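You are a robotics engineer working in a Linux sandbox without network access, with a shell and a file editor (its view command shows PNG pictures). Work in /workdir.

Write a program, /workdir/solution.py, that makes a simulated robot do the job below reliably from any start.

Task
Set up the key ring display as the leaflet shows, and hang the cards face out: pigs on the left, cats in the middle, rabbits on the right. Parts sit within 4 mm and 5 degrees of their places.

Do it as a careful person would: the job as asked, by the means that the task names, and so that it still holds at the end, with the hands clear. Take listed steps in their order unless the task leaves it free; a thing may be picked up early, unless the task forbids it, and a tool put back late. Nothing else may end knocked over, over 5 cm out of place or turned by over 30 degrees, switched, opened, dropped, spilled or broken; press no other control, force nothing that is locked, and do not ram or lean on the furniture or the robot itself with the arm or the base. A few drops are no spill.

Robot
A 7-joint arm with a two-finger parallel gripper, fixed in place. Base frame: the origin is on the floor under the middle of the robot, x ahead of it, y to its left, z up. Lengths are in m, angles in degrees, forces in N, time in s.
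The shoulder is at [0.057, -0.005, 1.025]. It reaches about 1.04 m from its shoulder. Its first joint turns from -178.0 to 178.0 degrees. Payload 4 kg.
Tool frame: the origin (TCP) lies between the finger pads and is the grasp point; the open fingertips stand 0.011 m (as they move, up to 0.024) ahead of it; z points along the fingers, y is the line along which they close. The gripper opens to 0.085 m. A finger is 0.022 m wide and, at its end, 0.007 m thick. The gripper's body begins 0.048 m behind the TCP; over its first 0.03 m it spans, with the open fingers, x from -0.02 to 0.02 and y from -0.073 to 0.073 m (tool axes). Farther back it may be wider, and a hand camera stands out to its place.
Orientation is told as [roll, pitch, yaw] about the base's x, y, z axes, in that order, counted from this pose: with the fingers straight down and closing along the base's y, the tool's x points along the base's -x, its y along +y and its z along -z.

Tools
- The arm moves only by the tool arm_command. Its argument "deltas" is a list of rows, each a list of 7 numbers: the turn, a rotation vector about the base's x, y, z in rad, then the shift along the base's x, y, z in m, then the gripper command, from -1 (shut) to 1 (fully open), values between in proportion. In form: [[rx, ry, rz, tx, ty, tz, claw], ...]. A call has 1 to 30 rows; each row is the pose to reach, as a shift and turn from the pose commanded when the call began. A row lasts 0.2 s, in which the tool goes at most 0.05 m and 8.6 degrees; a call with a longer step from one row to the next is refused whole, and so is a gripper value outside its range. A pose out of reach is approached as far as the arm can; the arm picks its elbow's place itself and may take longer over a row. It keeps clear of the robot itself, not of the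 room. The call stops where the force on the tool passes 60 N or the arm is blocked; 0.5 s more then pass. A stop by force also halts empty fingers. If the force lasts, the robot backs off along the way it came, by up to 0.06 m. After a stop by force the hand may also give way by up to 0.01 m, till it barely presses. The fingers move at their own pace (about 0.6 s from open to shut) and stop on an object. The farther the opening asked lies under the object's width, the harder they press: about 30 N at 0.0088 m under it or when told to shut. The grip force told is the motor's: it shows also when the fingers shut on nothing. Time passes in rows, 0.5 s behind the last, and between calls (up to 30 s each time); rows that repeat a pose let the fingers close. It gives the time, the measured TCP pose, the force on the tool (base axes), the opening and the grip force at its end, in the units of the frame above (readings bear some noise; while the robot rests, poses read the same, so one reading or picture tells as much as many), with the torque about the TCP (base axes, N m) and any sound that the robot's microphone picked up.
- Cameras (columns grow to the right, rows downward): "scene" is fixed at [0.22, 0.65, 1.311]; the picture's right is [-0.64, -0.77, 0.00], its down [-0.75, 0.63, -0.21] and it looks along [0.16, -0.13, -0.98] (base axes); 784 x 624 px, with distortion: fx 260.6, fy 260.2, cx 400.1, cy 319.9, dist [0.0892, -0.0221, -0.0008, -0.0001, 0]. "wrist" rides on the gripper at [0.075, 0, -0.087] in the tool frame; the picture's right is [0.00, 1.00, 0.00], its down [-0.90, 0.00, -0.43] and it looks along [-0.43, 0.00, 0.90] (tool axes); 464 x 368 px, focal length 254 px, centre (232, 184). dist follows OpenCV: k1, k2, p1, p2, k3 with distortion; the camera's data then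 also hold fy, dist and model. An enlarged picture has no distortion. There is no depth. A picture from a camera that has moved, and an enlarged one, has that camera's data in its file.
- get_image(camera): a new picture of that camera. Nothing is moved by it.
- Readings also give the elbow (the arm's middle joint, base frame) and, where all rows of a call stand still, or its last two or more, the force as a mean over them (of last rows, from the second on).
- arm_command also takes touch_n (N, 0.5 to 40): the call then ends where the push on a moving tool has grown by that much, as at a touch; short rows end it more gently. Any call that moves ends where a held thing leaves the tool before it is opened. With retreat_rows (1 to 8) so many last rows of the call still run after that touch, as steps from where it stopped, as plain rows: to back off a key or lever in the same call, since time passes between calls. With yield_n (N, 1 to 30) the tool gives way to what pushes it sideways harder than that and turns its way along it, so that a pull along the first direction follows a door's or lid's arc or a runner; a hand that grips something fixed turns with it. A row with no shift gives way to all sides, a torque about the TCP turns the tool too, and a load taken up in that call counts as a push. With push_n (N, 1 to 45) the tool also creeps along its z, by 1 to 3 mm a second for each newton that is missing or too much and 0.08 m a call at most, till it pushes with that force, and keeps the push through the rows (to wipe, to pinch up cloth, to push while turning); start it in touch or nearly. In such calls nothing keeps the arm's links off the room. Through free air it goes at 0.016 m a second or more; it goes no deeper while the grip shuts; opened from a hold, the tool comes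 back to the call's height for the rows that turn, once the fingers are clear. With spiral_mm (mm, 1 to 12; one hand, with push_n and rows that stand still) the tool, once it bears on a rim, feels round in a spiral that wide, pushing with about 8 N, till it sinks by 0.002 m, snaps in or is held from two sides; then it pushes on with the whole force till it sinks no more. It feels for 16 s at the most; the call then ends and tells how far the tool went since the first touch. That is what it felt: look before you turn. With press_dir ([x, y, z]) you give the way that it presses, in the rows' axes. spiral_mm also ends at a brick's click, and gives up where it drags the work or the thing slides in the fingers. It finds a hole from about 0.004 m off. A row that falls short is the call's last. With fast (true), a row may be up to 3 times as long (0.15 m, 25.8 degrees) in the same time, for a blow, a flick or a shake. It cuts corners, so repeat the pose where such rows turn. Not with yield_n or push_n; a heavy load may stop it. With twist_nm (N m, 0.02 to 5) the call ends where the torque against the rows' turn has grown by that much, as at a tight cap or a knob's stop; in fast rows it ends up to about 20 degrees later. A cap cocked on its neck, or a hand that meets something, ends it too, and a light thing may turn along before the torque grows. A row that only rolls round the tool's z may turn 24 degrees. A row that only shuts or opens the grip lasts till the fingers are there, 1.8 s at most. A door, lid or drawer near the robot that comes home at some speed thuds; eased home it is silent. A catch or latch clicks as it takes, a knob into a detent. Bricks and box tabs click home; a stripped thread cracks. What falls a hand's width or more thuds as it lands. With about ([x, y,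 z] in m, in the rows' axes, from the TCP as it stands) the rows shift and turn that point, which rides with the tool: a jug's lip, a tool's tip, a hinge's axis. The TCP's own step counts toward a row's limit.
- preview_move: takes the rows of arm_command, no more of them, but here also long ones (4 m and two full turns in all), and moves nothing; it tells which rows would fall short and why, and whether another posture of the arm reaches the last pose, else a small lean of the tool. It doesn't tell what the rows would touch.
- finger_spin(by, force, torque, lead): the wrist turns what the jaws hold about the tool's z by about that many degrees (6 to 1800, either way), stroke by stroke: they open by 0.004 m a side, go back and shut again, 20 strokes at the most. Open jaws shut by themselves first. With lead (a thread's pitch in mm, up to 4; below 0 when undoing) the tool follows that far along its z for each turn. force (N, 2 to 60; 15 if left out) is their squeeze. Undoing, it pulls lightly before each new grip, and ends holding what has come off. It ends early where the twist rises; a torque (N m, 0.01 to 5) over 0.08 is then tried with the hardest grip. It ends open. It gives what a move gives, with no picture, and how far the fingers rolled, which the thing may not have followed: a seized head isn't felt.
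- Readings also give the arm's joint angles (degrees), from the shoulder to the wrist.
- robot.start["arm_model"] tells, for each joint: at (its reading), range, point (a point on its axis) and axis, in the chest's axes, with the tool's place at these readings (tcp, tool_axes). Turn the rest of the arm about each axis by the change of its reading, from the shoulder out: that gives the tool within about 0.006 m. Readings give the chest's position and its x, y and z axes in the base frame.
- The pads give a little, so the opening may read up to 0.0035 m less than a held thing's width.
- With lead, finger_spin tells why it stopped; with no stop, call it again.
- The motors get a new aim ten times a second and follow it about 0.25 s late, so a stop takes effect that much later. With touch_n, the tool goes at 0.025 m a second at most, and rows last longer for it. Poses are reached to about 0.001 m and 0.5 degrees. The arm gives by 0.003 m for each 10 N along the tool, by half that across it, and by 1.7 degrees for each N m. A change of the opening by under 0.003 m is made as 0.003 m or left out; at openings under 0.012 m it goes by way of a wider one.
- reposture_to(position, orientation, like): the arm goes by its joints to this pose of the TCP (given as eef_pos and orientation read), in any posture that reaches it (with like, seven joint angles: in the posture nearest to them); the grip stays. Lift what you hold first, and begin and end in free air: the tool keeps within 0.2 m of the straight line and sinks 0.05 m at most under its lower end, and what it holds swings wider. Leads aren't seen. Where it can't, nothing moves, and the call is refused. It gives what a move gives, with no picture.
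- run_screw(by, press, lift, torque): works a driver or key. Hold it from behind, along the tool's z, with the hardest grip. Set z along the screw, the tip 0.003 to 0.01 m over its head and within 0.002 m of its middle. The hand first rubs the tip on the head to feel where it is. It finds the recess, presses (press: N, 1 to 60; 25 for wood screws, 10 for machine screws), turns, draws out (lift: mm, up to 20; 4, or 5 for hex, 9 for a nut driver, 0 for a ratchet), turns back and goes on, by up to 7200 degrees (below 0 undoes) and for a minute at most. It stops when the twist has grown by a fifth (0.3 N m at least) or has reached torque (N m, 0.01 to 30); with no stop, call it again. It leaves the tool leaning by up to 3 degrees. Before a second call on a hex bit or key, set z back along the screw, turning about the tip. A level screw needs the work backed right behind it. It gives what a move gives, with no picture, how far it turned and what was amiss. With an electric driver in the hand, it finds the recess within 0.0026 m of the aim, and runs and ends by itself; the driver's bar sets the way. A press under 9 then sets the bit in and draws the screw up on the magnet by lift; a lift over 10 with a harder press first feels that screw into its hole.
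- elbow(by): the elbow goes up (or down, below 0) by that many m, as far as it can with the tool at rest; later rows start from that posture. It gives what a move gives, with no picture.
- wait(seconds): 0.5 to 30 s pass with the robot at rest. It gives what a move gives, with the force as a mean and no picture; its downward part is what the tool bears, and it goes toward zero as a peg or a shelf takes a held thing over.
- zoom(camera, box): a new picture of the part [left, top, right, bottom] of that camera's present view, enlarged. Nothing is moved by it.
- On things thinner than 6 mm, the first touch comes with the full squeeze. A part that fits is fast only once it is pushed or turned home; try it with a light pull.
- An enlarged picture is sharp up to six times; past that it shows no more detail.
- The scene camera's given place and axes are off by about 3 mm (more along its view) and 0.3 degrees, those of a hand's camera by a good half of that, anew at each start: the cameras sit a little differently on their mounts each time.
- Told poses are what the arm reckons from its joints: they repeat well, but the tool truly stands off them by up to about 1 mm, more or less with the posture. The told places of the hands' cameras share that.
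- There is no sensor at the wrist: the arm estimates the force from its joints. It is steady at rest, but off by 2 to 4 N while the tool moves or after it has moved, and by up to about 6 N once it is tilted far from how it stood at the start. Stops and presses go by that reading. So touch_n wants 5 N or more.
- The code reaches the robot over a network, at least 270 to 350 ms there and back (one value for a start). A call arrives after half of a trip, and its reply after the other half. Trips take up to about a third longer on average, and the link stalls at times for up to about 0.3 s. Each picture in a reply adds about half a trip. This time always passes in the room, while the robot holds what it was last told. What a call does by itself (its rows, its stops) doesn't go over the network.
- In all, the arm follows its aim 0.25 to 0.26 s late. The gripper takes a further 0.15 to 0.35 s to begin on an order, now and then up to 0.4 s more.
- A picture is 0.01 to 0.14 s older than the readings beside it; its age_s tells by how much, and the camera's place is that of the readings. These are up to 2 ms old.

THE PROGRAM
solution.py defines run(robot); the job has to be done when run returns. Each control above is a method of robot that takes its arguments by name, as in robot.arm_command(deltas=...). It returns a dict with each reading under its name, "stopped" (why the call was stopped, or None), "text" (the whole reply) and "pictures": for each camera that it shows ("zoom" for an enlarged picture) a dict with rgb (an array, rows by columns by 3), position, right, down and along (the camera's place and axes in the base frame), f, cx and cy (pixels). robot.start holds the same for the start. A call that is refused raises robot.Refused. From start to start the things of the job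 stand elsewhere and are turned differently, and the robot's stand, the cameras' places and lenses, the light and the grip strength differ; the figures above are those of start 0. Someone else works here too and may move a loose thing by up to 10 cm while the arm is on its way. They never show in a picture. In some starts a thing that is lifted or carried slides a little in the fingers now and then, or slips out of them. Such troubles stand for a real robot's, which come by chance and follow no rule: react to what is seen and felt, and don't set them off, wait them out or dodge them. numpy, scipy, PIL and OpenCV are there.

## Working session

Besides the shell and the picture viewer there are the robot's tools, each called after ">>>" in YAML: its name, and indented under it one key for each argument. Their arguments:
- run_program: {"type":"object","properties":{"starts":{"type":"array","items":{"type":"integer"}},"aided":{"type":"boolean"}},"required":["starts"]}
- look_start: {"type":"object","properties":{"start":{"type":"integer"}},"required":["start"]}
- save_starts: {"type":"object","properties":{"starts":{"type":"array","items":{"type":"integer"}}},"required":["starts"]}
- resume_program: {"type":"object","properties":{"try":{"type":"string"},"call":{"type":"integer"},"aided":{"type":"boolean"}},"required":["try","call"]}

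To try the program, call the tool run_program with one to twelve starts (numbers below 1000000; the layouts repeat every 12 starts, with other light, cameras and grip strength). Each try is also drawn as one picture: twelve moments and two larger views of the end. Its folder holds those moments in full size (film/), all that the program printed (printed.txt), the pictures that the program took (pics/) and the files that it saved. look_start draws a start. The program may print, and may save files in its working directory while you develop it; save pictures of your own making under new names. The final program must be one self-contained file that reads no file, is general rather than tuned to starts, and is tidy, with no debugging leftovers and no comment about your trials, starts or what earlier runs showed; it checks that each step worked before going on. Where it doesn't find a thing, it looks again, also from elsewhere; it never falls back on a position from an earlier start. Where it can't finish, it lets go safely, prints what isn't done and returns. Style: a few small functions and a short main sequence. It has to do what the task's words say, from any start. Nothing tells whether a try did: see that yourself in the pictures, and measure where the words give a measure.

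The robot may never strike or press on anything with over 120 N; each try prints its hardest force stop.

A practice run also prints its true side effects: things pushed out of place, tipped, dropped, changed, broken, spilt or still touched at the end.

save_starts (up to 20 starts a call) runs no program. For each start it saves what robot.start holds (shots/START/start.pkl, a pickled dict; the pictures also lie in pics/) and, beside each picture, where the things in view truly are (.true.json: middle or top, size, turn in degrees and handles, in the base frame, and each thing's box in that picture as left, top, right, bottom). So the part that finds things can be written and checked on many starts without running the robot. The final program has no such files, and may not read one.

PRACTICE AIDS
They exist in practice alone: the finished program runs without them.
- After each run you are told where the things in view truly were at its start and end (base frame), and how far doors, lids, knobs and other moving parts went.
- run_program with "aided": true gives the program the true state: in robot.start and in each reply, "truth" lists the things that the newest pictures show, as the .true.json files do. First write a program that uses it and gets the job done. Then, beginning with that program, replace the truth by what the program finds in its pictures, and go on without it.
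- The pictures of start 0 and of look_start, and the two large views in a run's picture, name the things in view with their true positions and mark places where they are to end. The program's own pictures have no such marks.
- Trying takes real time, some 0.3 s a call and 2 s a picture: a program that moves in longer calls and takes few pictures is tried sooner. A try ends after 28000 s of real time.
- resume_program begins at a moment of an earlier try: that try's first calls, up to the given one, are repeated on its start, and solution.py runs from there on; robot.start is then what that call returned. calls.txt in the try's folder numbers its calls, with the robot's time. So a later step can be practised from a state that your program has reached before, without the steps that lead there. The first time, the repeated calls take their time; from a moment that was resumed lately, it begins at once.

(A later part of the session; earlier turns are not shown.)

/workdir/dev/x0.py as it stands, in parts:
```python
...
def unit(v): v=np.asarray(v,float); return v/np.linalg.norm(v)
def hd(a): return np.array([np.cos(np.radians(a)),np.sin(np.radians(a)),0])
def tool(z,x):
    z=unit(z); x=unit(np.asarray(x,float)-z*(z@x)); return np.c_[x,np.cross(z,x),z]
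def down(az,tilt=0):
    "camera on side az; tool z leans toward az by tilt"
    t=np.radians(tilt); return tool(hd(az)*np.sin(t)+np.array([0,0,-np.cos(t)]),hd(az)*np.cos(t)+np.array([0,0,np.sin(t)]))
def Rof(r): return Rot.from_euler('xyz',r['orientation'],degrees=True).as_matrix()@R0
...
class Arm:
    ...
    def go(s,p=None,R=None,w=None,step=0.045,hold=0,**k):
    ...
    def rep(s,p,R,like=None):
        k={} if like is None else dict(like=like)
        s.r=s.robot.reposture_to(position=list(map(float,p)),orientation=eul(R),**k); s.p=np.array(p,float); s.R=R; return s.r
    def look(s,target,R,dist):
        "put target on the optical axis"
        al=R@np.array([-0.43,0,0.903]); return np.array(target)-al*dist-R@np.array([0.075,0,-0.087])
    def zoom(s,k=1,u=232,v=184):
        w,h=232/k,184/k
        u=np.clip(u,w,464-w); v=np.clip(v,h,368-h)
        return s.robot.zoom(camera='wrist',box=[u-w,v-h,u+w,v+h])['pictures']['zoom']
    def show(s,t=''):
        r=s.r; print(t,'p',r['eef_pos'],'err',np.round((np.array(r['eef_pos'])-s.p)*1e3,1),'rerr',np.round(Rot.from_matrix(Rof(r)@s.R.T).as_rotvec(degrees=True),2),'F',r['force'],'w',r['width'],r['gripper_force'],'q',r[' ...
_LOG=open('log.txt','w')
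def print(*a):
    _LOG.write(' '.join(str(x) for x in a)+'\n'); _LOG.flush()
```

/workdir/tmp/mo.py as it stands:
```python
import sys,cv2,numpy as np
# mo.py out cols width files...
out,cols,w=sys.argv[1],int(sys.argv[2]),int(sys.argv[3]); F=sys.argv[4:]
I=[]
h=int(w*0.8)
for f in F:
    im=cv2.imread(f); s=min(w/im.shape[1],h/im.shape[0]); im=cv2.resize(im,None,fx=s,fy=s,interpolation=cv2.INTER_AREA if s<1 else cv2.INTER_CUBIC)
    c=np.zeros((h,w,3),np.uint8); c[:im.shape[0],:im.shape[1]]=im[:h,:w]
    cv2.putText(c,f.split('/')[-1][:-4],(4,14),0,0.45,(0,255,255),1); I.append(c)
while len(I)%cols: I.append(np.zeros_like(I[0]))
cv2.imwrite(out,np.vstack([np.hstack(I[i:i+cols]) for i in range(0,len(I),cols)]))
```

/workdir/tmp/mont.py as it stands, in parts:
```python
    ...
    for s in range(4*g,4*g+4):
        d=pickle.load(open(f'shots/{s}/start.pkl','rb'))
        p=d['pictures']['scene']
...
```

```bash
cd /workdir; d=$(ls -d runs/* | tail -1); cat $d/log.txt | grep -v "wooden peg\|key ring"; python3 tmp/mo.py tmp/a.png 4 464 $d/pics/*zoom.png
```

```text
 p [0.3073, 0.4966, 0.9479] err [-0.2  0.1 -0.3] rerr [ 0.07 -0.07  0.1 ] F [-1.1, -1.9, 1.5] w 0.0853 0.0 q [72.0, 24.2, 4.2, 101.0, 15.6, 32.1, -35.1]
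 p [0.297, 0.343, 0.9681] err [ -0.3  -0.3 133.5] rerr [ 0. -0.  0.] F [-0.7, -0.5, 1.8] w 0.0853 0.0 q [17.3, 11.7, -57.1, 145.0, -56.2, -34.7, 39.4]
 p [0.2839, 0.4484, 0.8087] err [ 0.4 -0.1  0.4] rerr [-0.07 -0.07 -0.1 ] F [-3.5, -1.1, 1.2] w 0.0853 0.0 q [96.9, 79.0, 23.1, 51.8, 27.6, 99.9, -134.6]
 p [0.6756, 0.2803, 0.8455] err [-0.1  0.5  0.3] rerr [ 0.21  0.   -0.21] F [-0.9, -1.5, 2.1] w 0.0853 0.1 q [4.8, 50.2, -33.3, 82.7, 43.1, 32.0, -25.2]
 p [0.5099, 0.2809, 0.8354] err [0.4 0.4 1.1] rerr [-0.12 -0.12 -0.07] F [-1.0, -0.9, 0.9] w 0.0853 0.0 q [-3.3, 64.9, -26.1, 139.6, 22.6, -77.7, 32.4]
 p [0.5288, 0.2995, 0.9596] err [0.3 1.  0.4] rerr [-0.06 -0.2   0.11] F [-0.5, -1.5, 1.5] w 0.0853 0.0 q [8.2, 26.1, -29.0, 99.7, 12.8, 32.5, 3.9]
 p [0.3989, 0.1985, 0.9598] err [0.4 0.  0.6] rerr [-0.2  -0.06  0.11] F [0.0, -0.1, 1.1] w 0.0853 0.0 q [12.3, 4.2, -11.3, 126.7, -18.6, 26.6, 36.8]
 p [0.4898, 0.1963, 0.8835] err [-0.3  0.3 -0. ] rerr [-0.05 -0.    0.01] F [-2.5, -1.1, 0.5] w 0.0853 0.0 q [42.0, 39.7, -11.0, 142.7, -52.1, -66.5, 3.3]
 p [-0.0161, 0.5894, 0.9036] err [ 0.   0.5 -0. ] rerr [-0.03 -0.17 -0.28] F [-2.8, -1.2, 1.5] w 0.0853 0.2 q [112.2, 54.4, -22.1, 99.8, -83.4, -83.9, 30.6]
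 p [0.0224, 0.6297, 0.9135] err [-0.5  0.8 -0.1] rerr [-0.   -0.14 -0.28] F [-1.8, -0.5, 1.7] w 0.0853 0.2 q [107.3, 53.5, -20.0, 97.3, -79.9, -78.8, 34.7]
 p [0.1104, 0.7166, 0.9893] err [-0.1  0.1  0.1] rerr [-0.06 -0.06  0.06] F [-1.2, -2.0, 1.8] w 0.0853 0.1 q [76.8, 56.5, -54.5, 47.9, -113.2, -81.7, 109.5]
 p [-0.0056, 0.5944, 0.9684] err [-1.1 -0.1  0.2] rerr [-0.06 -0.06  0.16] F [-1.4, -1.2, 0.8] w 0.0853 0.1 q [90.1, 38.1, -31.3, 78.4, -132.5, -66.0, 91.4]
it found no way there; nothing moved
 p [0.1672, 0.4654, 0.8112] err [-0.5  0.1 -0.6] rerr [ 0.   0.  -0.2] F [-0.7, 1.0, 2.3] w 0.0853 0.0 q [1.0, 88.0, -58.3, 109.2, -22.4, 25.9, 130.6]
{'name': 'display plinth', 'centre': [0.329, 0.518, 0.764], 'size': [0.28, 0.115, 0.03], 'yaw': -45.0, 'tilt': 0, 'foot_top_z': [0.749, 0.779]}
{'name': 'grooved post', 'centre': [-0.006, 0.593, 0.764], 'size': [0.03, 0.03, 0.222], 'yaw': 37.0, 'tilt': 90, 'foot_top_z': [0.749, 0.779]}
{'name': 'grooved post', 'centre': [0.04, 0.639, 0.764], 'size': [0.03, 0.03, 0.222], 'yaw': 37.0, 'tilt': 90, 'foot_top_z': [0.749, 0.779]}
{'name': 'peg panel', 'centre': [0.132, 0.738, 0.797], 'size': [0.206, 0.015, 0.084], 'yaw': -45.0, 'tilt': 0, 'foot_top_z': [0.755, 0.839]}
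{'name': 'peg panel', 'centre': [0.171, 0.777, 0.797], 'size': [0.206, 0.015, 0.084], 'yaw': -45.0, 'tilt': 0, 'foot_top_z': [0.755, 0.839]}
```

View /workdir/tmp/a.png

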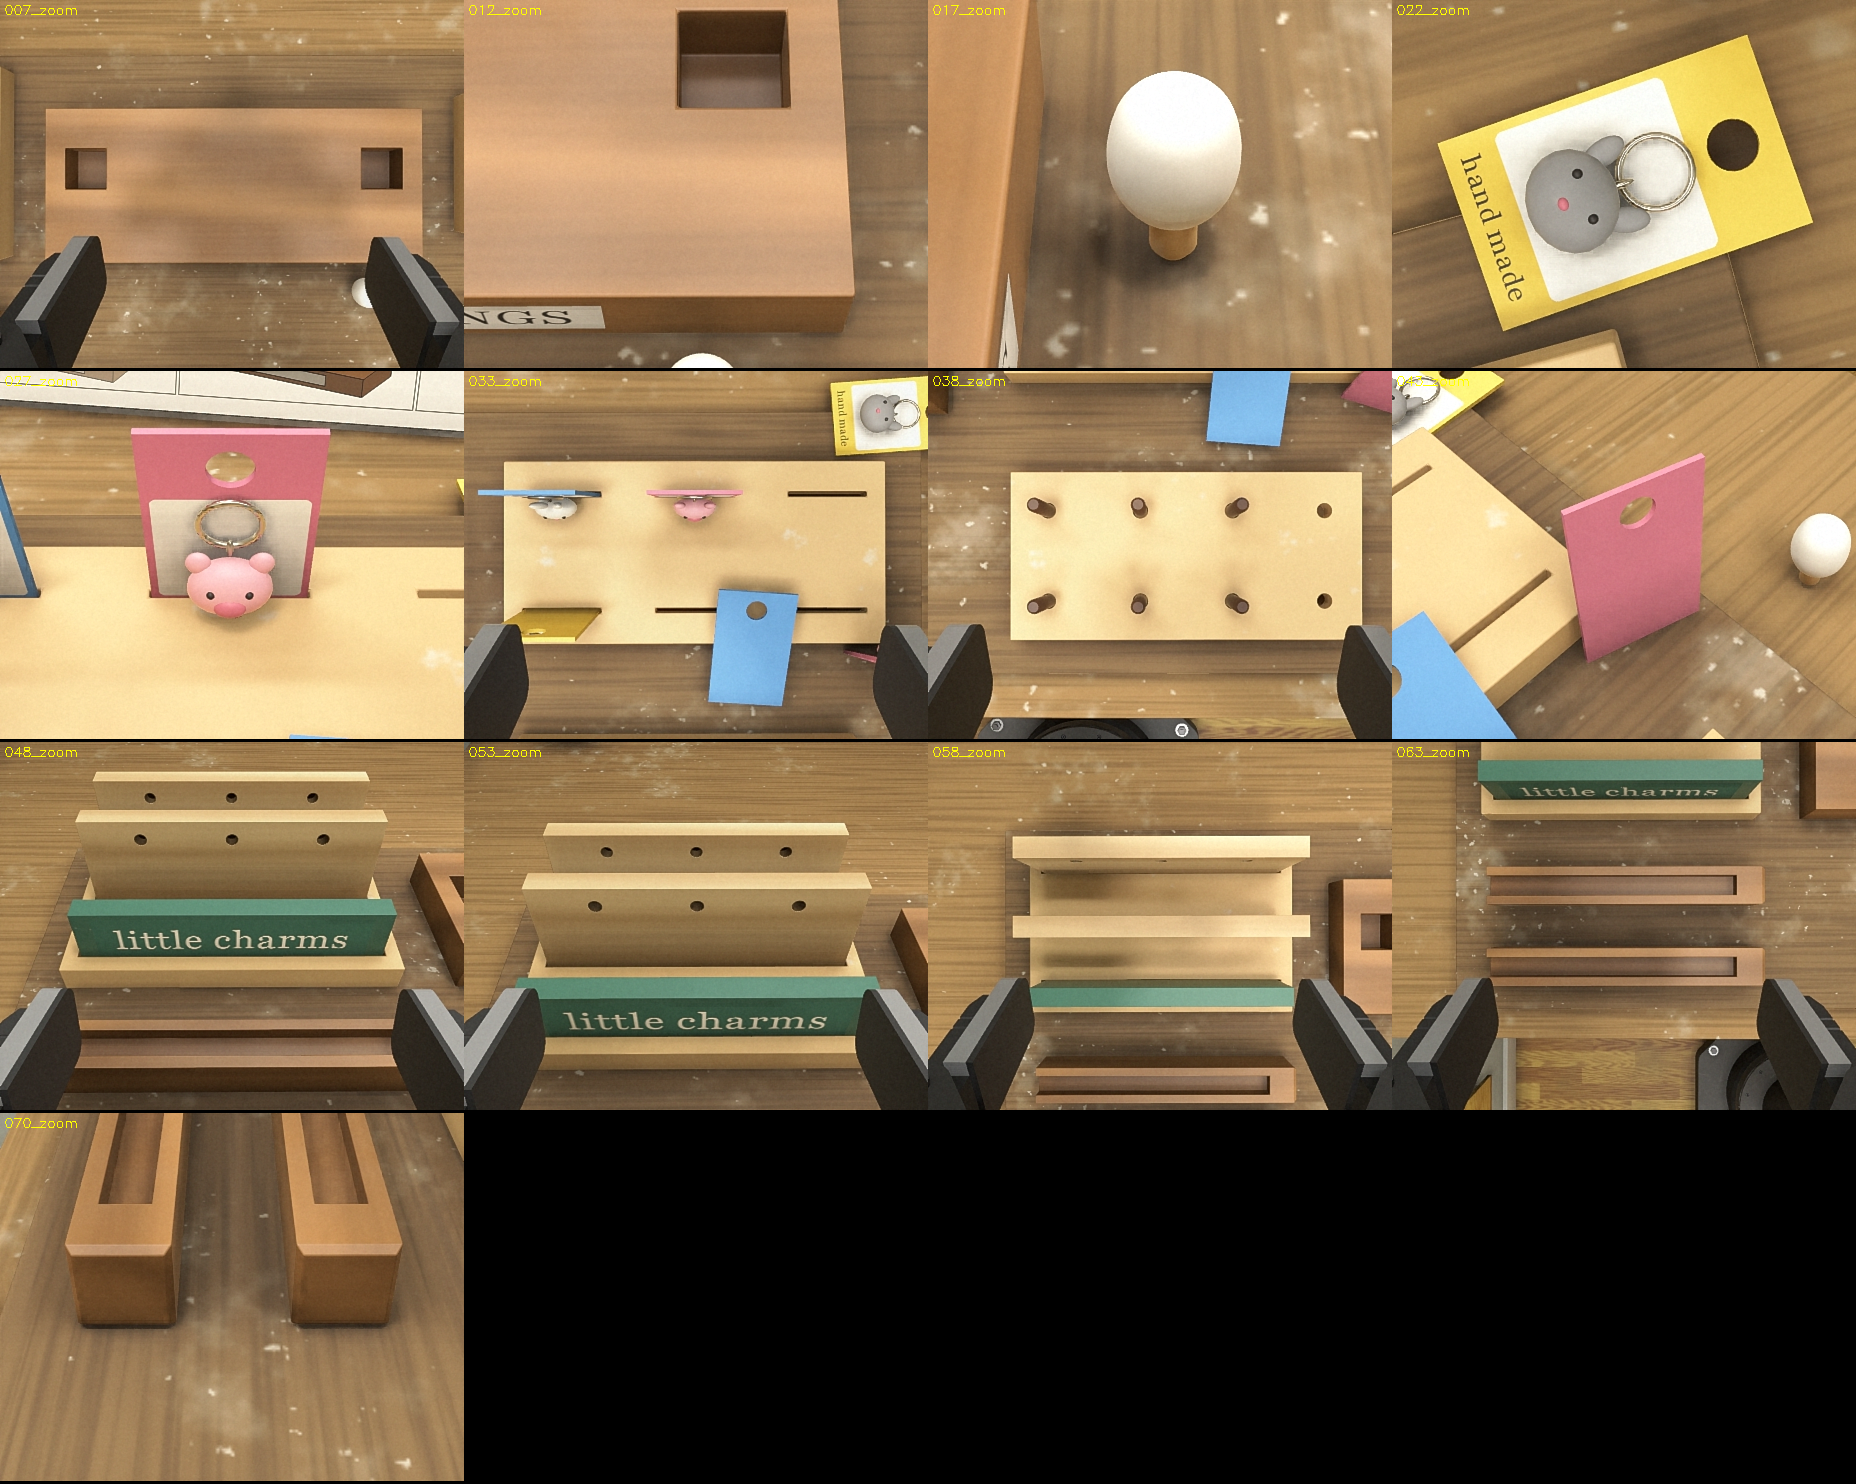

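```bash
cd /workdir
cat >> dev/x0.py <<'E'
def Rz(a): c,s=np.cos(a),np.sin(a); o=np.zeros_like(c); return np.stack([np.stack([c,-s,o],-1),np.stack([s,c,o],-1),np.stack([o,o,o+1],-1)],-2)
def Ry(a): c,s=np.cos(a),np.sin(a); o=np.zeros_like(c); return np.stack([np.stack([c,o,s],-1),np.stack([o,o+1,o],-1),np.stack([-s,o,c],-1)],-2)
SH=np.array([0.06,0,1.025]); L1,L2,L3=0.4208,0.3143,0.3095
LIM=np.array([175,126,175,145,175,117,175.])
def fk(q):
    q=np.radians(q); A=Rz(q[...,0])@Ry(q[...,1]); B=A@Rz(-q[...,2])@Ry(q[...,3]); C=B@Rz(-q[...,4])@Ry(q[...,5])@Rz(-q[...,6]+np.pi)
    e=SH+A[...,2]*L1; w=e+B[...,2]*L2
    return e,w,w+C[...,2]*L3,C
E
cat > tmp/t.py <<'E'
exec(open('dev/x0.py').read().replace("_LOG=open('log.txt','w')","import sys;_LOG=sys.stdout"))
for s in (0,3,10):
    d=pickle.load(open(f'shots/{s}/start.pkl','rb'))
    e,w,p,C=fk(np.array(d['joint angles'])); print(e-d['elbow'],p-d['eef_pos'],np.round(C.T@Rof(d),3))
E
python3 tmp/t.py
```

```text
[ 0.0092123   0.00456542 -0.00183665] [ 0.0122283  -0.00032517 -0.00472633] [[ 1.    -0.001 -0.001]
 [ 0.001  1.    -0.   ]
 [ 0.001  0.     1.   ]]
[-5.17248349e-03  4.10057812e-05  2.26275759e-05] [0.00131948 0.0002202  0.00027821] [[ 1.     0.002 -0.   ]
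 [-0.002  1.    -0.   ]
 [ 0.     0.     1.   ]]
[-0.00599981 -0.00935758 -0.00417668] [-0.00175521 -0.0121473  -0.00865371] [[ 1.  0. -0.]
 [-0.  1.  0.]
 [ 0. -0.  1.]]
```

```bash
cd /workdir; cat >> dev/x0.py <<'E'
def ik(p,R,sw=np.arange(-100,101,10)):
    w=np.array(p)-L3*R[:,2]; d=w-SH; D=np.linalg.norm(d)
    if D>L1+L2-0.005 or D<0.245: return np.zeros((0,7))
    d=d/D; al=(L1**2-L2**2+D*D)/(2*D); rr=np.sqrt(L1**2-al**2)
    up=unit(np.array([0,0,1.])-d*d[2]); s=np.radians(sw)[:,None]
    e=al*d+rr*(np.cos(s)*up+np.sin(s)*np.cross(d,up))
    q1=np.arctan2(e[:,1],e[:,0]); q2=np.arccos(e[:,2]/L1)
    A=Rz(q1)@Ry(q2); f=np.einsum('nij,ni->nj',A,(D*d-e)/L2)
    q3=-np.arctan2(f[:,1],f[:,0]); q4=np.arccos(np.clip(f[:,2],-1,1))
    M=(A@Rz(-q3)@Ry(q4)).transpose(0,2,1)@R@np.diag([-1,-1,1.])
    q5=-np.arctan2(M[:,1,2],M[:,0,2]); q6=np.arccos(np.clip(M[:,2,2],-1,1)); q7=-np.arctan2(M[:,2,1],-M[:,2,0])
    q=np.degrees(np.c_[q1,q2,q3,q4,q5,q6,q7]); q=np.r_[q,q*[1,1,1,1,1,-1,1]+[0,0,0,0,180,0,180]]
    q=(q+180)%360-180
    return q[(np.abs(q)<LIM-3).all(1)]
def best(p,R):
    q=ik(p,R)
    if not len(q): return None
    c=(np.abs(q)*[0,0,1,0,.6,0,.3]).sum(1)+3*np.maximum(0,np.abs(q)-LIM+20).sum(1)
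    return q[c.argmin()].tolist()
E
cat > dev/e.py <<'E'
def sproj(p,P):
    P=np.array(P)-p['position']; v=np.array([P@p['right'],P@p['down'],P@p['along']])
    K=np.array([[p['f'],0,p['cx']],[0,p.get('fy',p['f']),p['cy']],[0,0,1]])
    return cv2.projectPoints(v[None],np.zeros(3),np.zeros(3),K,p.get('dist',np.zeros(5)))[0].ravel()
def run(robot):
    a=Arm(robot); sc=robot.start['pictures']['scene']; out=[]
    def sz(c,w):
        u=sproj(sc,c); h=sc['f']*w/((c-sc['position'])@sc['along'])
        p=robot.zoom(camera='scene',box=[u[0]-h,u[1]-h*.8,u[0]+h,u[1]+h*.8])['pictures']['zoom']; out.append((p,a.r))
    p=np.array([0.42,0.54,0.95]); R=tool(hd(60),[0,0,1])
    q=best(p,R); print(q); a.rep(p,R,q); a.show()
    c=p-R[:,2]*0.08
    for w in (0.085,0.046,0.0):
        a.go(w=w,hold=4); a.show(); sz(c,0.15); out.append((a.zoom(2.5,232,250),a.r))
    R=tool(hd(60),hd(150)); a.go(R=R); a.show(); sz(c,0.15); sz(p-R[:,2]*0.2,0.25)
    pickle.dump(out,open('out.pkl','wb'))
    R=tool(hd(60)+[0,0,0.9],[0,0,1]); a.go(R=tool(hd(60),[0,0,1])); a.go(p+[0,0,0.15],R); a.show(); robot.get_image(camera='wrist')
    seen={}
    for c,R in [([0.25,0.55,0.78],down(60,25.5)),([0.1,0.7,0.78],down(70,25.5)),([0.45,0.35,0.78],down(45,25.5)),([0.6,0.3,0.78],down(45,25.5)),([0.7,0.5,0.9],down(45,80))]:
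        p=a.look(c,R,0.33); a.rep(p,R,best(p,R)); a.show()
        r=robot.get_image(camera='wrist')
        for t in r.get('truth',[]): seen[(t['name'],tuple(t['centre']))]=t
    for k in sorted(seen): t=seen[k]; t.pop('box',0); print(t)
E
cat dev/x0.py dev/e.py > solution.py
```

```text
(no output)
```

>>> run_program:
  starts: [4]
  aided: true

```text
start 4: the program ran to its end; ended at 55 s after 26 calls; force stops 0; side effects: none; picture: runs/007_start4/film.png
truly, at the start (base frame, m): display plinth middle [0.263, 0.42, 0.764], turned -156.0 degrees; grooved post middle [0.004, 0.569, 0.764], turned -117.0 degrees; grooved post middle [0.05, 0.615, 0.764], turned -117.0 degrees; peg panel middle [0.18, 0.753, 0.797], turned -44.0 degrees; dark wooden peg middle [0.403, 0.264, 0.78], turned -44.0 degrees; pig key ring card middle [0.58, 0.319, 0.792], turned -44.0 degrees; dark wooden peg middle [0.443, 0.225, 0.78], turned -44.0 degrees; cat key ring card middle [0.681, 0.322, 0.755], turned -45.0 degrees; dark wooden peg middle [0.481, 0.186, 0.78], turned -45.0 degrees; rabbit key ring card middle [0.564, 0.376, 0.761], turned -35.0 degrees; peg panel middle [0.142, 0.714, 0.797], turned -44.0 degrees; dark wooden peg middle [0.366, 0.225, 0.78], turned -44.0 degrees; pig key ring card middle [0.664, 0.205, 0.756], turned 136.0 degrees; dark wooden peg middle [0.405, 0.186, 0.78], turned -44.0 degrees; cat key ring card middle [0.474, 0.325, 0.792], turned -44.0 degrees; dark wooden peg middle [0.444, 0.148, 0.78], turned -44.0 degrees
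truly, at the end (base frame, m): display plinth middle [0.263, 0.42, 0.764], turned -156.0 degrees; grooved post middle [0.004, 0.569, 0.764], turned -117.0 degrees; grooved post middle [0.05, 0.615, 0.764], turned -117.0 degrees; peg panel middle [0.18, 0.753, 0.797], turned -44.0 degrees; dark wooden peg middle [0.403, 0.264, 0.78], turned -44.0 degrees; pig key ring card middle [0.58, 0.319, 0.792], turned -44.0 degrees; dark wooden peg middle [0.443, 0.225, 0.78], turned -44.0 degrees; cat key ring card middle [0.681, 0.322, 0.755], turned -45.0 degrees; dark wooden peg middle [0.481, 0.186, 0.78], turned -45.0 degrees; rabbit key ring card middle [0.564, 0.376, 0.761], turned -35.0 degrees; peg panel middle [0.142, 0.714, 0.797], turned -44.0 degrees; dark wooden peg middle [0.366, 0.225, 0.78], turned -44.0 degrees; pig key ring card middle [0.664, 0.205, 0.756], turned 136.0 degrees; dark wooden peg middle [0.405, 0.186, 0.78], turned -44.0 degrees; cat key ring card middle [0.474, 0.325, 0.792], turned -44.0 degrees; dark wooden peg middle [0.444, 0.148, 0.78], turned -44.0 degrees
solution.py:82: UserWarning: Gimbal lock detected. Setting third angle to zero since it is not possible to uniquely determine all angles.
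  q=best(p,R); print(q); a.rep(p,R,q); a.show()
```

```bash
cd /workdir; d=$(ls -d runs/* | tail -1); cat $d/log.txt | grep -v "wooden peg\|key ring"; ls $d/pics; cat > tmp/t.py <<E
exec(open('dev/x0.py').read().replace("_LOG=open('log.txt','w')","import sys;_LOG=sys.stdout"))
out=pickle.load(open('$d/out.pkl','rb'))
I=[]
for i,ax in ((0,1),(2,1),(4,1),(6,0)):
    p,r=out[i]; R=Rof(r); o=np.array(r['eef_pos'])
    zs,ys=np.meshgrid(np.arange(-0.22,0.04,0.00033),np.arange(-0.11,0.11,0.00033))
    P=o+zs[...,None]*R[:,2]+ys[...,None]*R[:,ax]-p['position']
    d=P@p['along']; im=cv2.remap(p['rgb'][...,::-1].copy(),(p['f']*(P@p['right'])/d+p['cx']-.5).astype('f4'),(p['f']*(P@p['down'])/d+p['cy']-.5).astype('f4'),1)
    im=(255*(im/255)**0.6).astype('u1')
    for z in np.arange(-0.2,0.04,0.02):
        x=int((z+0.22)/0.00033); im[::4,x]=(0,255,255); cv2.putText(im,'%d'%round(z*1e3),(x,12),0,.4,(0,0,255))
    for y in np.arange(-0.1,0.11,0.02):
        x=int((y+0.11)/0.00033); im[x,::4]=(0,255,255); cv2.putText(im,'%d'%round(y*1e3),(2,x),0,.4,(0,0,255))
    I.append(im)
cv2.imwrite('tmp/a.png',np.vstack([np.hstack(I[:2]),np.hstack(I[2:])]))
E
python3 tmp/t.py
```

```text
[52.95842553536488, 55.34965982382084, 0.0, 125.64245988243641, 7.042619651707724, -90.98463586472067, 0.12163544697511952]
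 p [0.4195, 0.5403, 0.9497] err [-0.5  0.3 -0.3] rerr [-0.  -0.  -0.2] F [-0.4, -6.2, 2.2] w 0.0853 0.1 q [51.7, 55.4, -1.6, 125.6, 7.2, -90.7, 1.6]
 p [0.4196, 0.5404, 0.95] err [-0.4  0.4  0. ] rerr [-0.  -0.  -0.2] F [-0.4, -6.2, 2.2] w 0.0853 0.0 q [51.7, 55.4, -1.6, 125.6, 7.2, -90.8, 1.6]
 p [0.4196, 0.5404, 0.95] err [-0.4  0.4  0. ] rerr [-0.  -0.  -0.2] F [-0.4, -6.2, 2.3] w 0.0461 0.1 q [51.7, 55.3, -1.6, 125.6, 7.2, -90.8, 1.6]
 p [0.4196, 0.5404, 0.95] err [-0.4  0.4  0. ] rerr [-0.  -0.  -0.1] F [-0.4, -6.2, 2.2] w 0.0 11.5 q [51.7, 55.3, -1.6, 125.6, 7.2, -90.8, 1.6]
 p [0.4199, 0.5405, 0.9503] err [-0.1  0.5  0.3] rerr [-0.05 -0.09  0.2 ] F [-0.1, -4.1, 0.9] w 0.0 11.4 q [75.3, 59.7, 30.9, 126.4, 1.6, -92.9, 63.8]
 p [0.4205, 0.5398, 1.0997] err [ 0.5 -0.2 -0.3] rerr [-0.08  0.04  0.  ] F [-0.6, -4.7, 1.5] w 0.0 11.4 q [35.3, 69.7, -27.0, 107.4, 30.9, -117.2, 25.9]
 p [0.2347, 0.5239, 0.9996] err [-0.1  0.3  0.4] rerr [-0.   -0.21  0.11] F [0.9, -2.1, 0.1] w 0.0 11.7 q [75.3, 19.7, 0.3, 97.1, 10.3, 38.8, -21.5]
 p [0.0886, 0.6717, 0.9991] err [-1.   0.3 -0.1] rerr [ 0.16 -0.15 -0.04] F [1.7, -2.3, 1.8] w 0.0 11.2 q [90.6, 35.6, -2.1, 70.9, 14.0, 50.3, -28.9]
 p [0.4285, 0.328, 0.9993] err [ 0.  -0.5  0.1] rerr [0.12 0.26 0.13] F [0.2, -1.8, 0.4] w 0.0 11.5 q [39.7, 12.2, -0.3, 107.8, -4.1, 34.8, 7.8]
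 p [0.578, 0.2784, 0.9987] err [-0.5 -0.1 -0.5] rerr [ 0.07 -0.07  0.2 ] F [1.6, -0.6, -1.4] w 0.0 11.8 q [21.6, 24.7, -2.5, 89.6, -12.0, 42.3, 28.8]
 p [0.5617, 0.3611, 1.0022] err [ 0.4 -0.2 -0.3] rerr [-0.17  0.12  0.  ] F [0.3, -2.4, 1.1] w 0.0 11.9 q [25.4, 36.6, -1.9, 130.4, 19.2, -67.2, -3.2]
{'name': 'display plinth', 'centre': [0.263, 0.42, 0.764], 'size': [0.28, 0.115, 0.03], 'yaw': -156.0, 'tilt': 0, 'foot_top_z': [0.749, 0.779]}
{'name': 'grooved post', 'centre': [0.004, 0.569, 0.764], 'size': [0.03, 0.03, 0.222], 'yaw': -117.0, 'tilt': 90, 'foot_top_z': [0.749, 0.779]}
{'name': 'grooved post', 'centre': [0.05, 0.615, 0.764], 'size': [0.03, 0.03, 0.222], 'yaw': -117.0, 'tilt': 90, 'foot_top_z': [0.749, 0.779]}
{'name': 'peg panel', 'centre': [0.142, 0.714, 0.797], 'size': [0.206, 0.015, 0.084], 'yaw': -44.0, 'tilt': 0, 'foot_top_z': [0.755, 0.839]}
{'name': 'peg panel', 'centre': [0.18, 0.753, 0.797], 'size': [0.206, 0.015, 0.084], 'yaw': -44.0, 'tilt': 0, 'foot_top_z': [0.755, 0.839]}
000_scene.json
000_scene.png
000_wrist.json
000_wrist.png
004_zoom.json
004_zoom.png
005_zoom.json
005_zoom.png
008_zoom.json
008_zoom.png
009_zoom.json
009_zoom.png
011_zoom.json
011_zoom.png
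012_zoom.json
012_zoom.png
015_zoom.json
015_zoom.png
016_zoom.json
016_zoom.png
020_wrist.json
020_wrist.png
023_wrist.json
023_wrist.png
025_wrist.json
025_wrist.png
028_wrist.json
028_wrist.png
030_wrist.json
030_wrist.png
033_wrist.json
033_wrist.png
```

View /workdir/tmp/a.png

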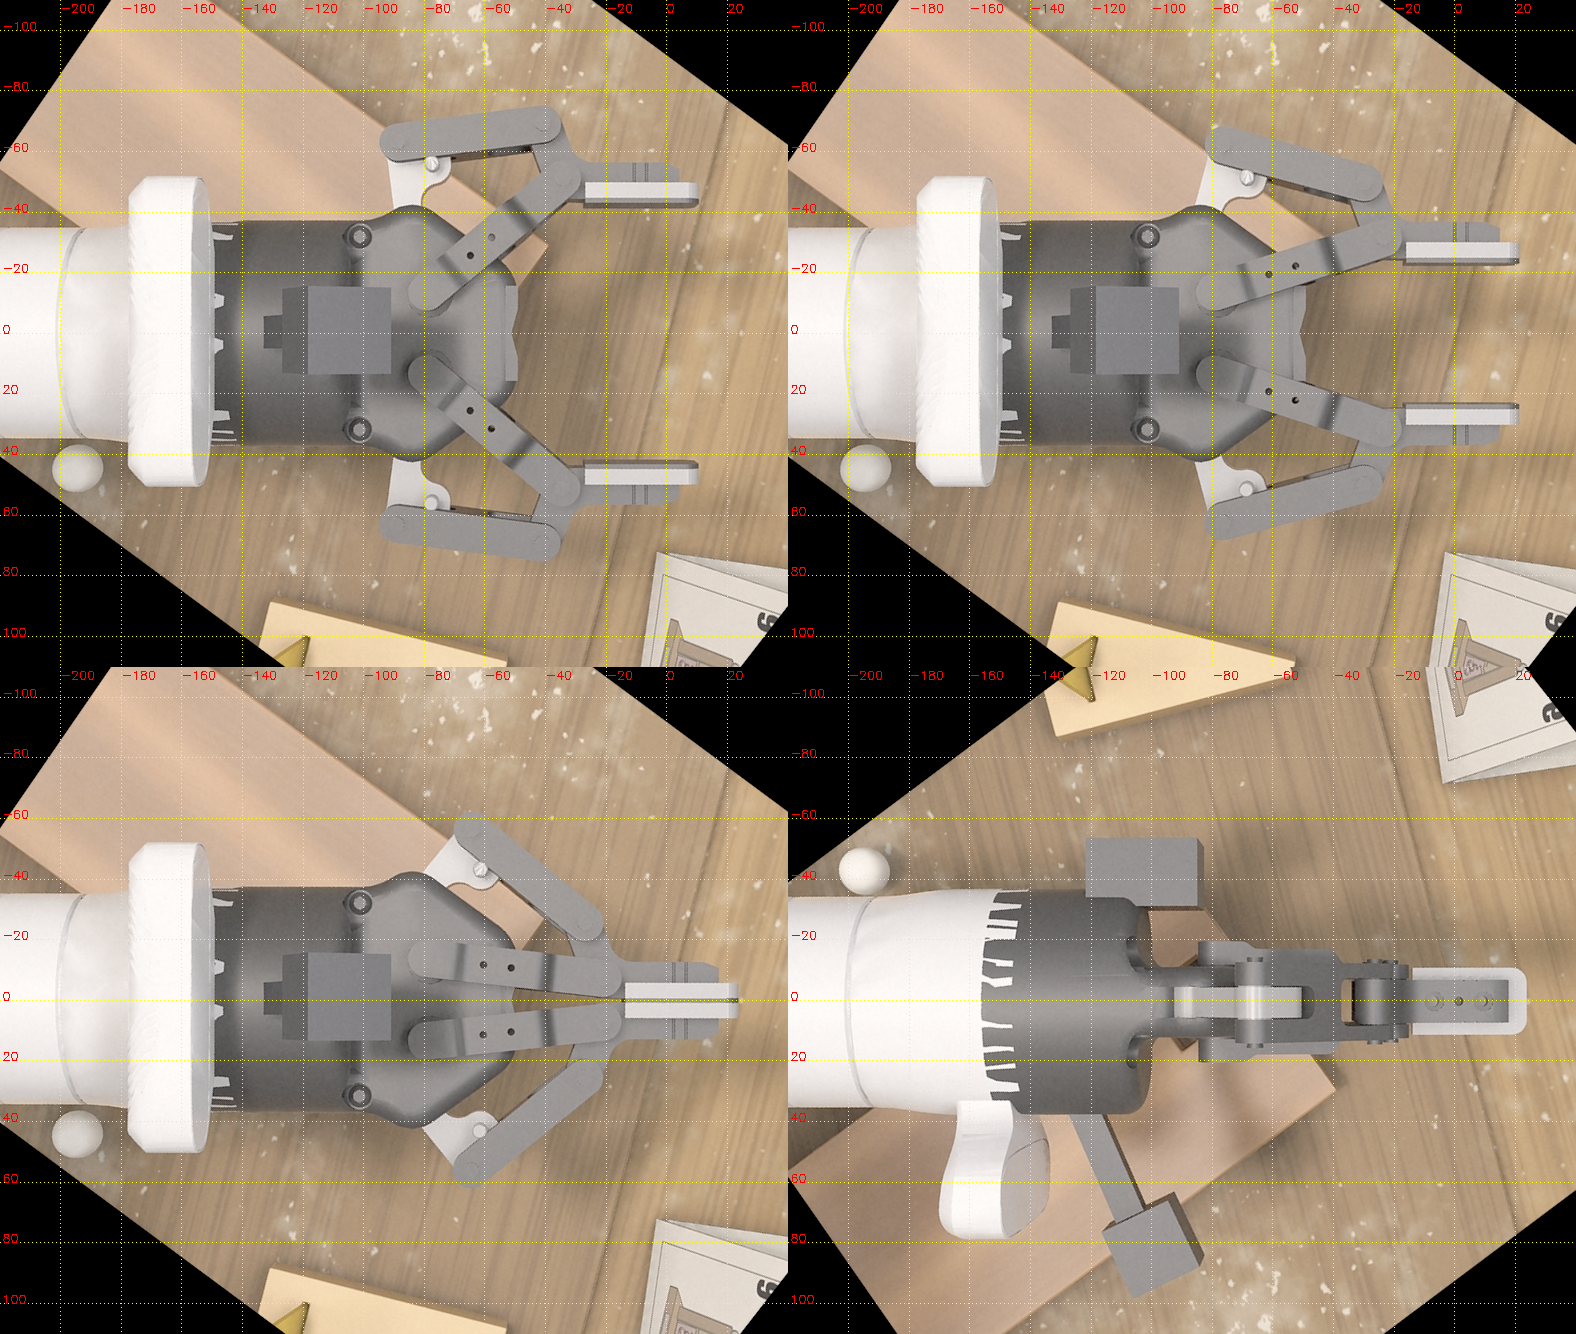

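```bash
cd /workdir
cat > dev/e.py <<'E'
def run(robot):
    a=Arm(robot); A,B,Z=hd(-45),hd(45),np.array([0,0,1.])
    # card edge grip
    c=np.array([0.569,0.34,0.812])+B*0.006
    R=down(45,50); p=c-R[:,2]*0.008
    a.rep(p-R[:,2]*0.06+Z*0.1,R,best(p,R)); a.go(p-R[:,2]*0.06,w=0.062); a.go(p,step=0.02); a.zoom(2,232,220)
    for w in (0.046,0.042,0.038,0.0):
        r=a.go(w=w,hold=3); a.show(w); print(r['text'].split('\n')[0],[k for k in r if 'sound' in k])
    a.go(p+Z*0.06); a.zoom(2,232,220); robot.wait(seconds=3); a.zoom(2,232,220)
    a.go(p+Z*0.002,touch_n=6); a.show(); a.go(w=0.062,hold=3); a.go(p-R[:,2]*0.06); a.zoom(2,232,220); a.go(a.p+Z*0.1)
    # plinth
    c=np.array([0.329,0.518,0.779]); g=c+A*0.1328+B*0.0127+Z*(0.024-0.015); R=down(45)
    a.rep(g+Z*0.12,R,best(g,R)); a.go(g+Z*0.03,w=0.026); a.zoom(2,232,220); a.go(g,touch_n=8); a.show(); a.go(w=0,hold=3); a.show()
    for i in range(3):
        a.go(a.p+Z*0.002,hold=3); a.show('lift')
    a.go(g,hold=3); a.show()
    for ang in (10,20,30,45):
        Q=Rot.from_euler('z',ang,degrees=True).as_matrix(); r=a.go(c+Q@(g-c),Q@R,step=0.006); a.show(ang); print(r['ft_torque'])
    a.go(a.p-B*0.07,step=0.01); a.show()
    a.go(w=0.026,hold=3); a.go(a.p+Z*0.2)
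E
cat dev/x0.py dev/e.py > solution.py
```

```text
(no output)
```

>>> run_program:
  starts: [2]

```text
start 2: the program ran to its end; ended at 65 s after 33 calls; force stops 0; side effects: none; picture: runs/008_start2/film.png
truly, at the start (base frame, m): display plinth middle [0.329, 0.518, 0.764], turned -45.0 degrees; grooved post middle [-0.006, 0.593, 0.764], turned 37.0 degrees; grooved post middle [0.04, 0.639, 0.764], turned 37.0 degrees; peg panel middle [0.171, 0.777, 0.797], turned -45.0 degrees; dark wooden peg middle [0.392, 0.286, 0.78], turned -45.0 degrees; pig key ring card middle [0.569, 0.34, 0.792], turned -45.0 degrees; dark wooden peg middle [0.431, 0.247, 0.78], turned -45.0 degrees; cat key ring card middle [0.702, 0.295, 0.756], turned -131.0 degrees; dark wooden peg middle [0.47, 0.208, 0.78], turned -45.0 degrees; rabbit key ring card middle [0.512, 0.397, 0.792], turned -45.0 degrees; peg panel middle [0.132, 0.738, 0.797], turned -45.0 degrees; dark wooden peg middle [0.354, 0.248, 0.78], turned -45.0 degrees; pig key ring card middle [0.594, 0.196, 0.786], turned 118.0 degrees; dark wooden peg middle [0.393, 0.209, 0.78], turned -45.0 degrees; cat key ring card middle [0.463, 0.347, 0.792], turned -45.0 degrees; dark wooden peg middle [0.432, 0.17, 0.78], turned -45.0 degrees
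truly, at the end (base frame, m): display plinth middle [0.282, 0.469, 0.764], turned 0.0 degrees; grooved post middle [-0.006, 0.593, 0.764], turned -73.0 degrees; grooved post middle [0.04, 0.639, 0.764], turned -73.0 degrees; peg panel middle [0.171, 0.777, 0.797], turned -45.0 degrees; dark wooden peg middle [0.392, 0.286, 0.78], turned -45.0 degrees; pig key ring card middle [0.563, 0.339, 0.8], turned -46.0 degrees; dark wooden peg middle [0.431, 0.247, 0.78], turned -45.0 degrees; cat key ring card middle [0.702, 0.295, 0.756], turned -131.0 degrees; dark wooden peg middle [0.47, 0.208, 0.78], turned -45.0 degrees; rabbit key ring card middle [0.512, 0.397, 0.792], turned -45.0 degrees; peg panel middle [0.132, 0.738, 0.797], turned -45.0 degrees; dark wooden peg middle [0.354, 0.248, 0.78], turned -45.0 degrees; pig key ring card middle [0.595, 0.196, 0.786], turned 119.0 degrees; dark wooden peg middle [0.393, 0.209, 0.78], turned -45.0 degrees; cat key ring card middle [0.463, 0.347, 0.792], turned -45.0 degrees; dark wooden peg middle [0.432, 0.17, 0.78], turned -45.0 degrees
```

```bash
cd /workdir; d=$(ls -d runs/* | tail -1); cat $d/log.txt | cut -c1-150; python3 tmp/mo.py tmp/a.png 3 400 $d/pics/*zoom.png $(ls $d/film/* | tail -1)
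```

```text
0.046 p [0.569, 0.3402, 0.8176] err [0.1 0.3 0.5] rerr [-0.05  0.23 -0.05] F [-1.9, -1.4, 1.9] w 0.0464 0.2 q [26.0, 45.5, -0.9, 119.2, 23.9, -35.2, -
t: 14.2 []
0.042 p [0.5689, 0.3402, 0.8177] err [-0.   0.3  0.6] rerr [-0.05  0.23 -0.05] F [-1.5, -1.6, 1.6] w 0.046 11.8 q [26.0, 45.4, -0.9, 119.2, 23.9, -35.
t: 16.0 []
0.038 p [0.5688, 0.3402, 0.8177] err [-0.1  0.3  0.6] rerr [-0.05  0.23 -0.05] F [-1.4, -1.7, 1.5] w 0.046 24.7 q [26.0, 45.4, -0.9, 119.2, 23.9, -35.
t: 18.0 []
0.0 p [0.5688, 0.3402, 0.8177] err [-0.1  0.3  0.6] rerr [-0.05  0.23 -0.05] F [-1.2, -1.6, 1.6] w 0.046 31.0 q [26.0, 45.4, -0.9, 119.2, 23.9, -35.2,
t: 19.5 []
STOP stopped in row 2: the force on the tool changed by as much as was asked; the commanded pose now lies on the row's line, as far along as the tool 
 p [0.5686, 0.3394, 0.8296] err [0. 0. 0.] rerr [0. 0. 0.] F [-1.8, -1.3, 3.2] w 0.046 31.3 q [25.1, 43.6, -2.1, 119.2, 24.1, -33.2, -7.4]
 p [0.4319, 0.4333, 0.788] err [0.  0.2 0. ] rerr [ 0.   -0.14 -0.  ] F [-0.7, -0.6, 1.9] w 0.0256 0.0 q [48.7, 50.4, -1.2, 78.0, 1.4, 51.4, -5.3]
 p [0.4316, 0.4333, 0.7879] err [-0.3  0.2 -0.1] rerr [ 0.   -0.14  0.1 ] F [-1.2, -0.2, 1.6] w 0.0149 32.0 q [48.6, 50.4, -1.3, 78.1, 1.4, 51.4, -5.2
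lift p [0.4315, 0.4331, 0.7888] err [-0.4  0.  -1.2] rerr [ 0.   -0.14  0.1 ] F [-2.5, -2.0, -1.8] w 0.0149 32.1 q [48.6, 50.3, -1.3, 78.0, 1.4, 51.5,
lift p [0.4317, 0.4333, 0.7907] err [-0.2  0.2 -1.3] rerr [ 0.   -0.28  0.2 ] F [-0.4, -0.3, -3.7] w 0.0149 31.5 q [48.7, 50.2, -1.2, 78.1, 1.5, 51.6,
lift p [0.4317, 0.4331, 0.7926] err [-0.2  0.  -1.4] rerr [-0.07 -0.35  0.1 ] F [0.0, -0.2, -4.1] w 0.0149 32.0 q [48.8, 50.0, -1.2, 78.0, 1.5, 51.9, 
 p [0.432, 0.4329, 0.788] err [ 0.1 -0.2  0. ] rerr [ 0.07 -0.07  0.1 ] F [-0.9, -2.5, 1.0] w 0.0149 31.8 q [48.5, 50.4, -1.4, 78.1, 1.4, 51.4, -5.1]
10 p [0.4453, 0.4527, 0.7883] err [0.2 0.5 0.3] rerr [ 0.06  0.08 -0.7 ] F [-0.1, 0.8, -0.9] w 0.0149 31.9 q [47.5, 53.2, -3.8, 71.7, 3.5, 55.2, 2.6]
[0.01, -0.34, -0.29]
20 p [0.4552, 0.4735, 0.7884] err [0.5 0.1 0.4] rerr [-0.05  0.13 -0.5 ] F [-1.3, -1.7, -0.3] w 0.0149 31.6 q [47.1, 56.2, -6.2, 65.1, 5.9, 59.1, 10.9
[0.34, -0.47, -0.26]
30 p [0.4606, 0.4955, 0.7882] err [ 0.  -0.4  0.2] rerr [-0.26  0.18 -0.4 ] F [-1.4, -2.2, -1.3] w 0.0149 31.6 q [47.4, 59.3, -8.4, 58.4, 8.1, 63.1, 1
[0.48, -0.5, -0.34]
45 p [0.4612, 0.5308, 0.7882] err [-0.6  0.1  0.2] rerr [ 0.2 -0.1 -0.1] F [-3.1, -0.9, 1.1] w 0.0149 31.6 q [48.7, 63.4, -11.5, 49.4, 11.0, 67.8, 31.
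[-0.07, -0.1, -0.29]
 p [0.4134, 0.4807, 0.7883] err [ 1.1 -0.5  0.3] rerr [ 0.7 -0.5 -0.1] F [2.5, 0.9, 0.9] w 0.0149 31.7 q [47.7, 53.7, -11.7, 72.0, 11.6, 54.7, 28.5]
```

View /workdir/tmp/a.png

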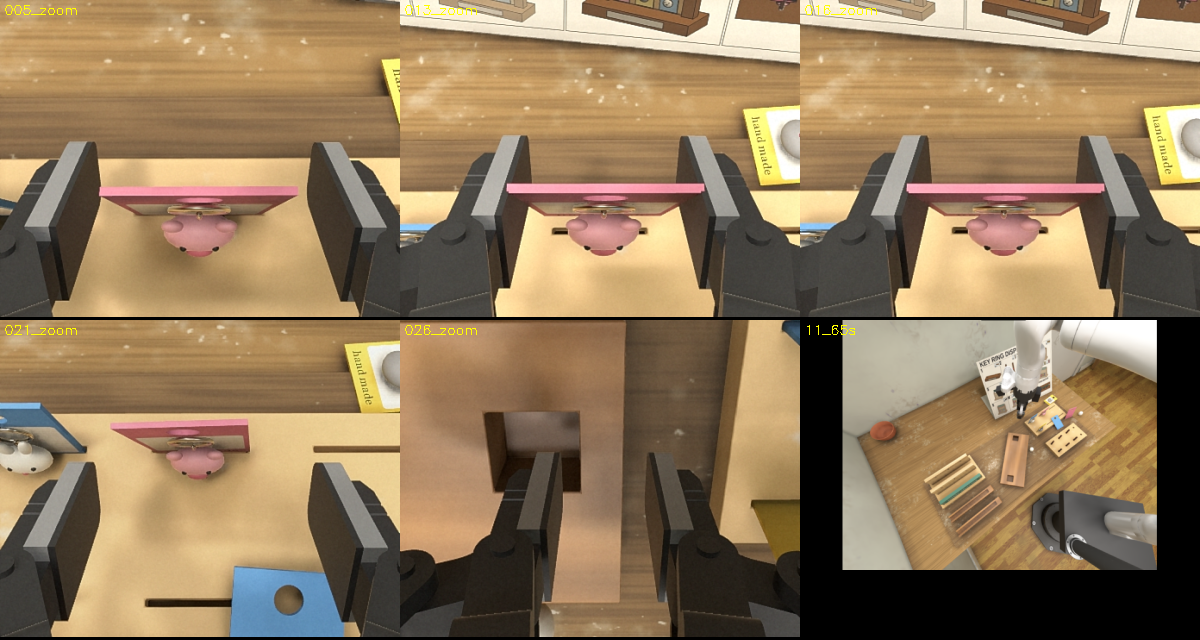

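```bash
cd /workdir
cat > dev/e.py <<'E'
def run(robot):
    a=Arm(robot); T=robot.start['truth']; Z=np.array([0,0,1.])
    P=[t for t in T if t['name']=='peg panel']; yaw=P[0]['yaw']; A,B=hd(yaw),hd(yaw+90)
    far=max((np.array(t['centre']) for t in P),key=lambda c:c@B)
    O=far+0.2956*A-0.1285*B; O[2]=0.749
    out={'O':O,'yaw':yaw,'truth':T,'survey':[],'cal':[],'fing':[]}
    def Zm(box): return robot.zoom(camera='wrist',box=box)['pictures']['zoom']
    for s in (0.38,0.08,-0.25):
        R=down(yaw+90,30); p=O+A*s-B*0.08+Z*0.48-R@[0.075,0,-0.087]
        a.rep(p,R,best(p,R)); a.show()
        out['survey'].append(([Zm([u,v,u+232,v+184]) for u in (0,232) for v in (0,120)],a.r))
    c=O+0.29*A-0.089*B+Z*0.02
    for az,t in ((0,25),(100,10),(-100,10),(0,55)):
        R=down(yaw+90+az,t); p=a.look(c,R,0.3)
        a.rep(p,R,best(p,R)); a.show(); out['cal'].append((a.zoom(2),a.r))
    R=down(yaw+90,20); p=c+Z*0.09; a.rep(p,R,best(p,R))
    for w in (0.085,0.046,0.02):
        a.go(w=w,hold=4); d=w/2/0.125*254
        out['fing'].append(([a.zoom(4,232+s*(d+8),245) for s in (-1,1)],a.r))
    pickle.dump(out,open('out.pkl','wb'))
E
cat dev/x0.py dev/e.py > solution.py
```

```text
(no output)
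```

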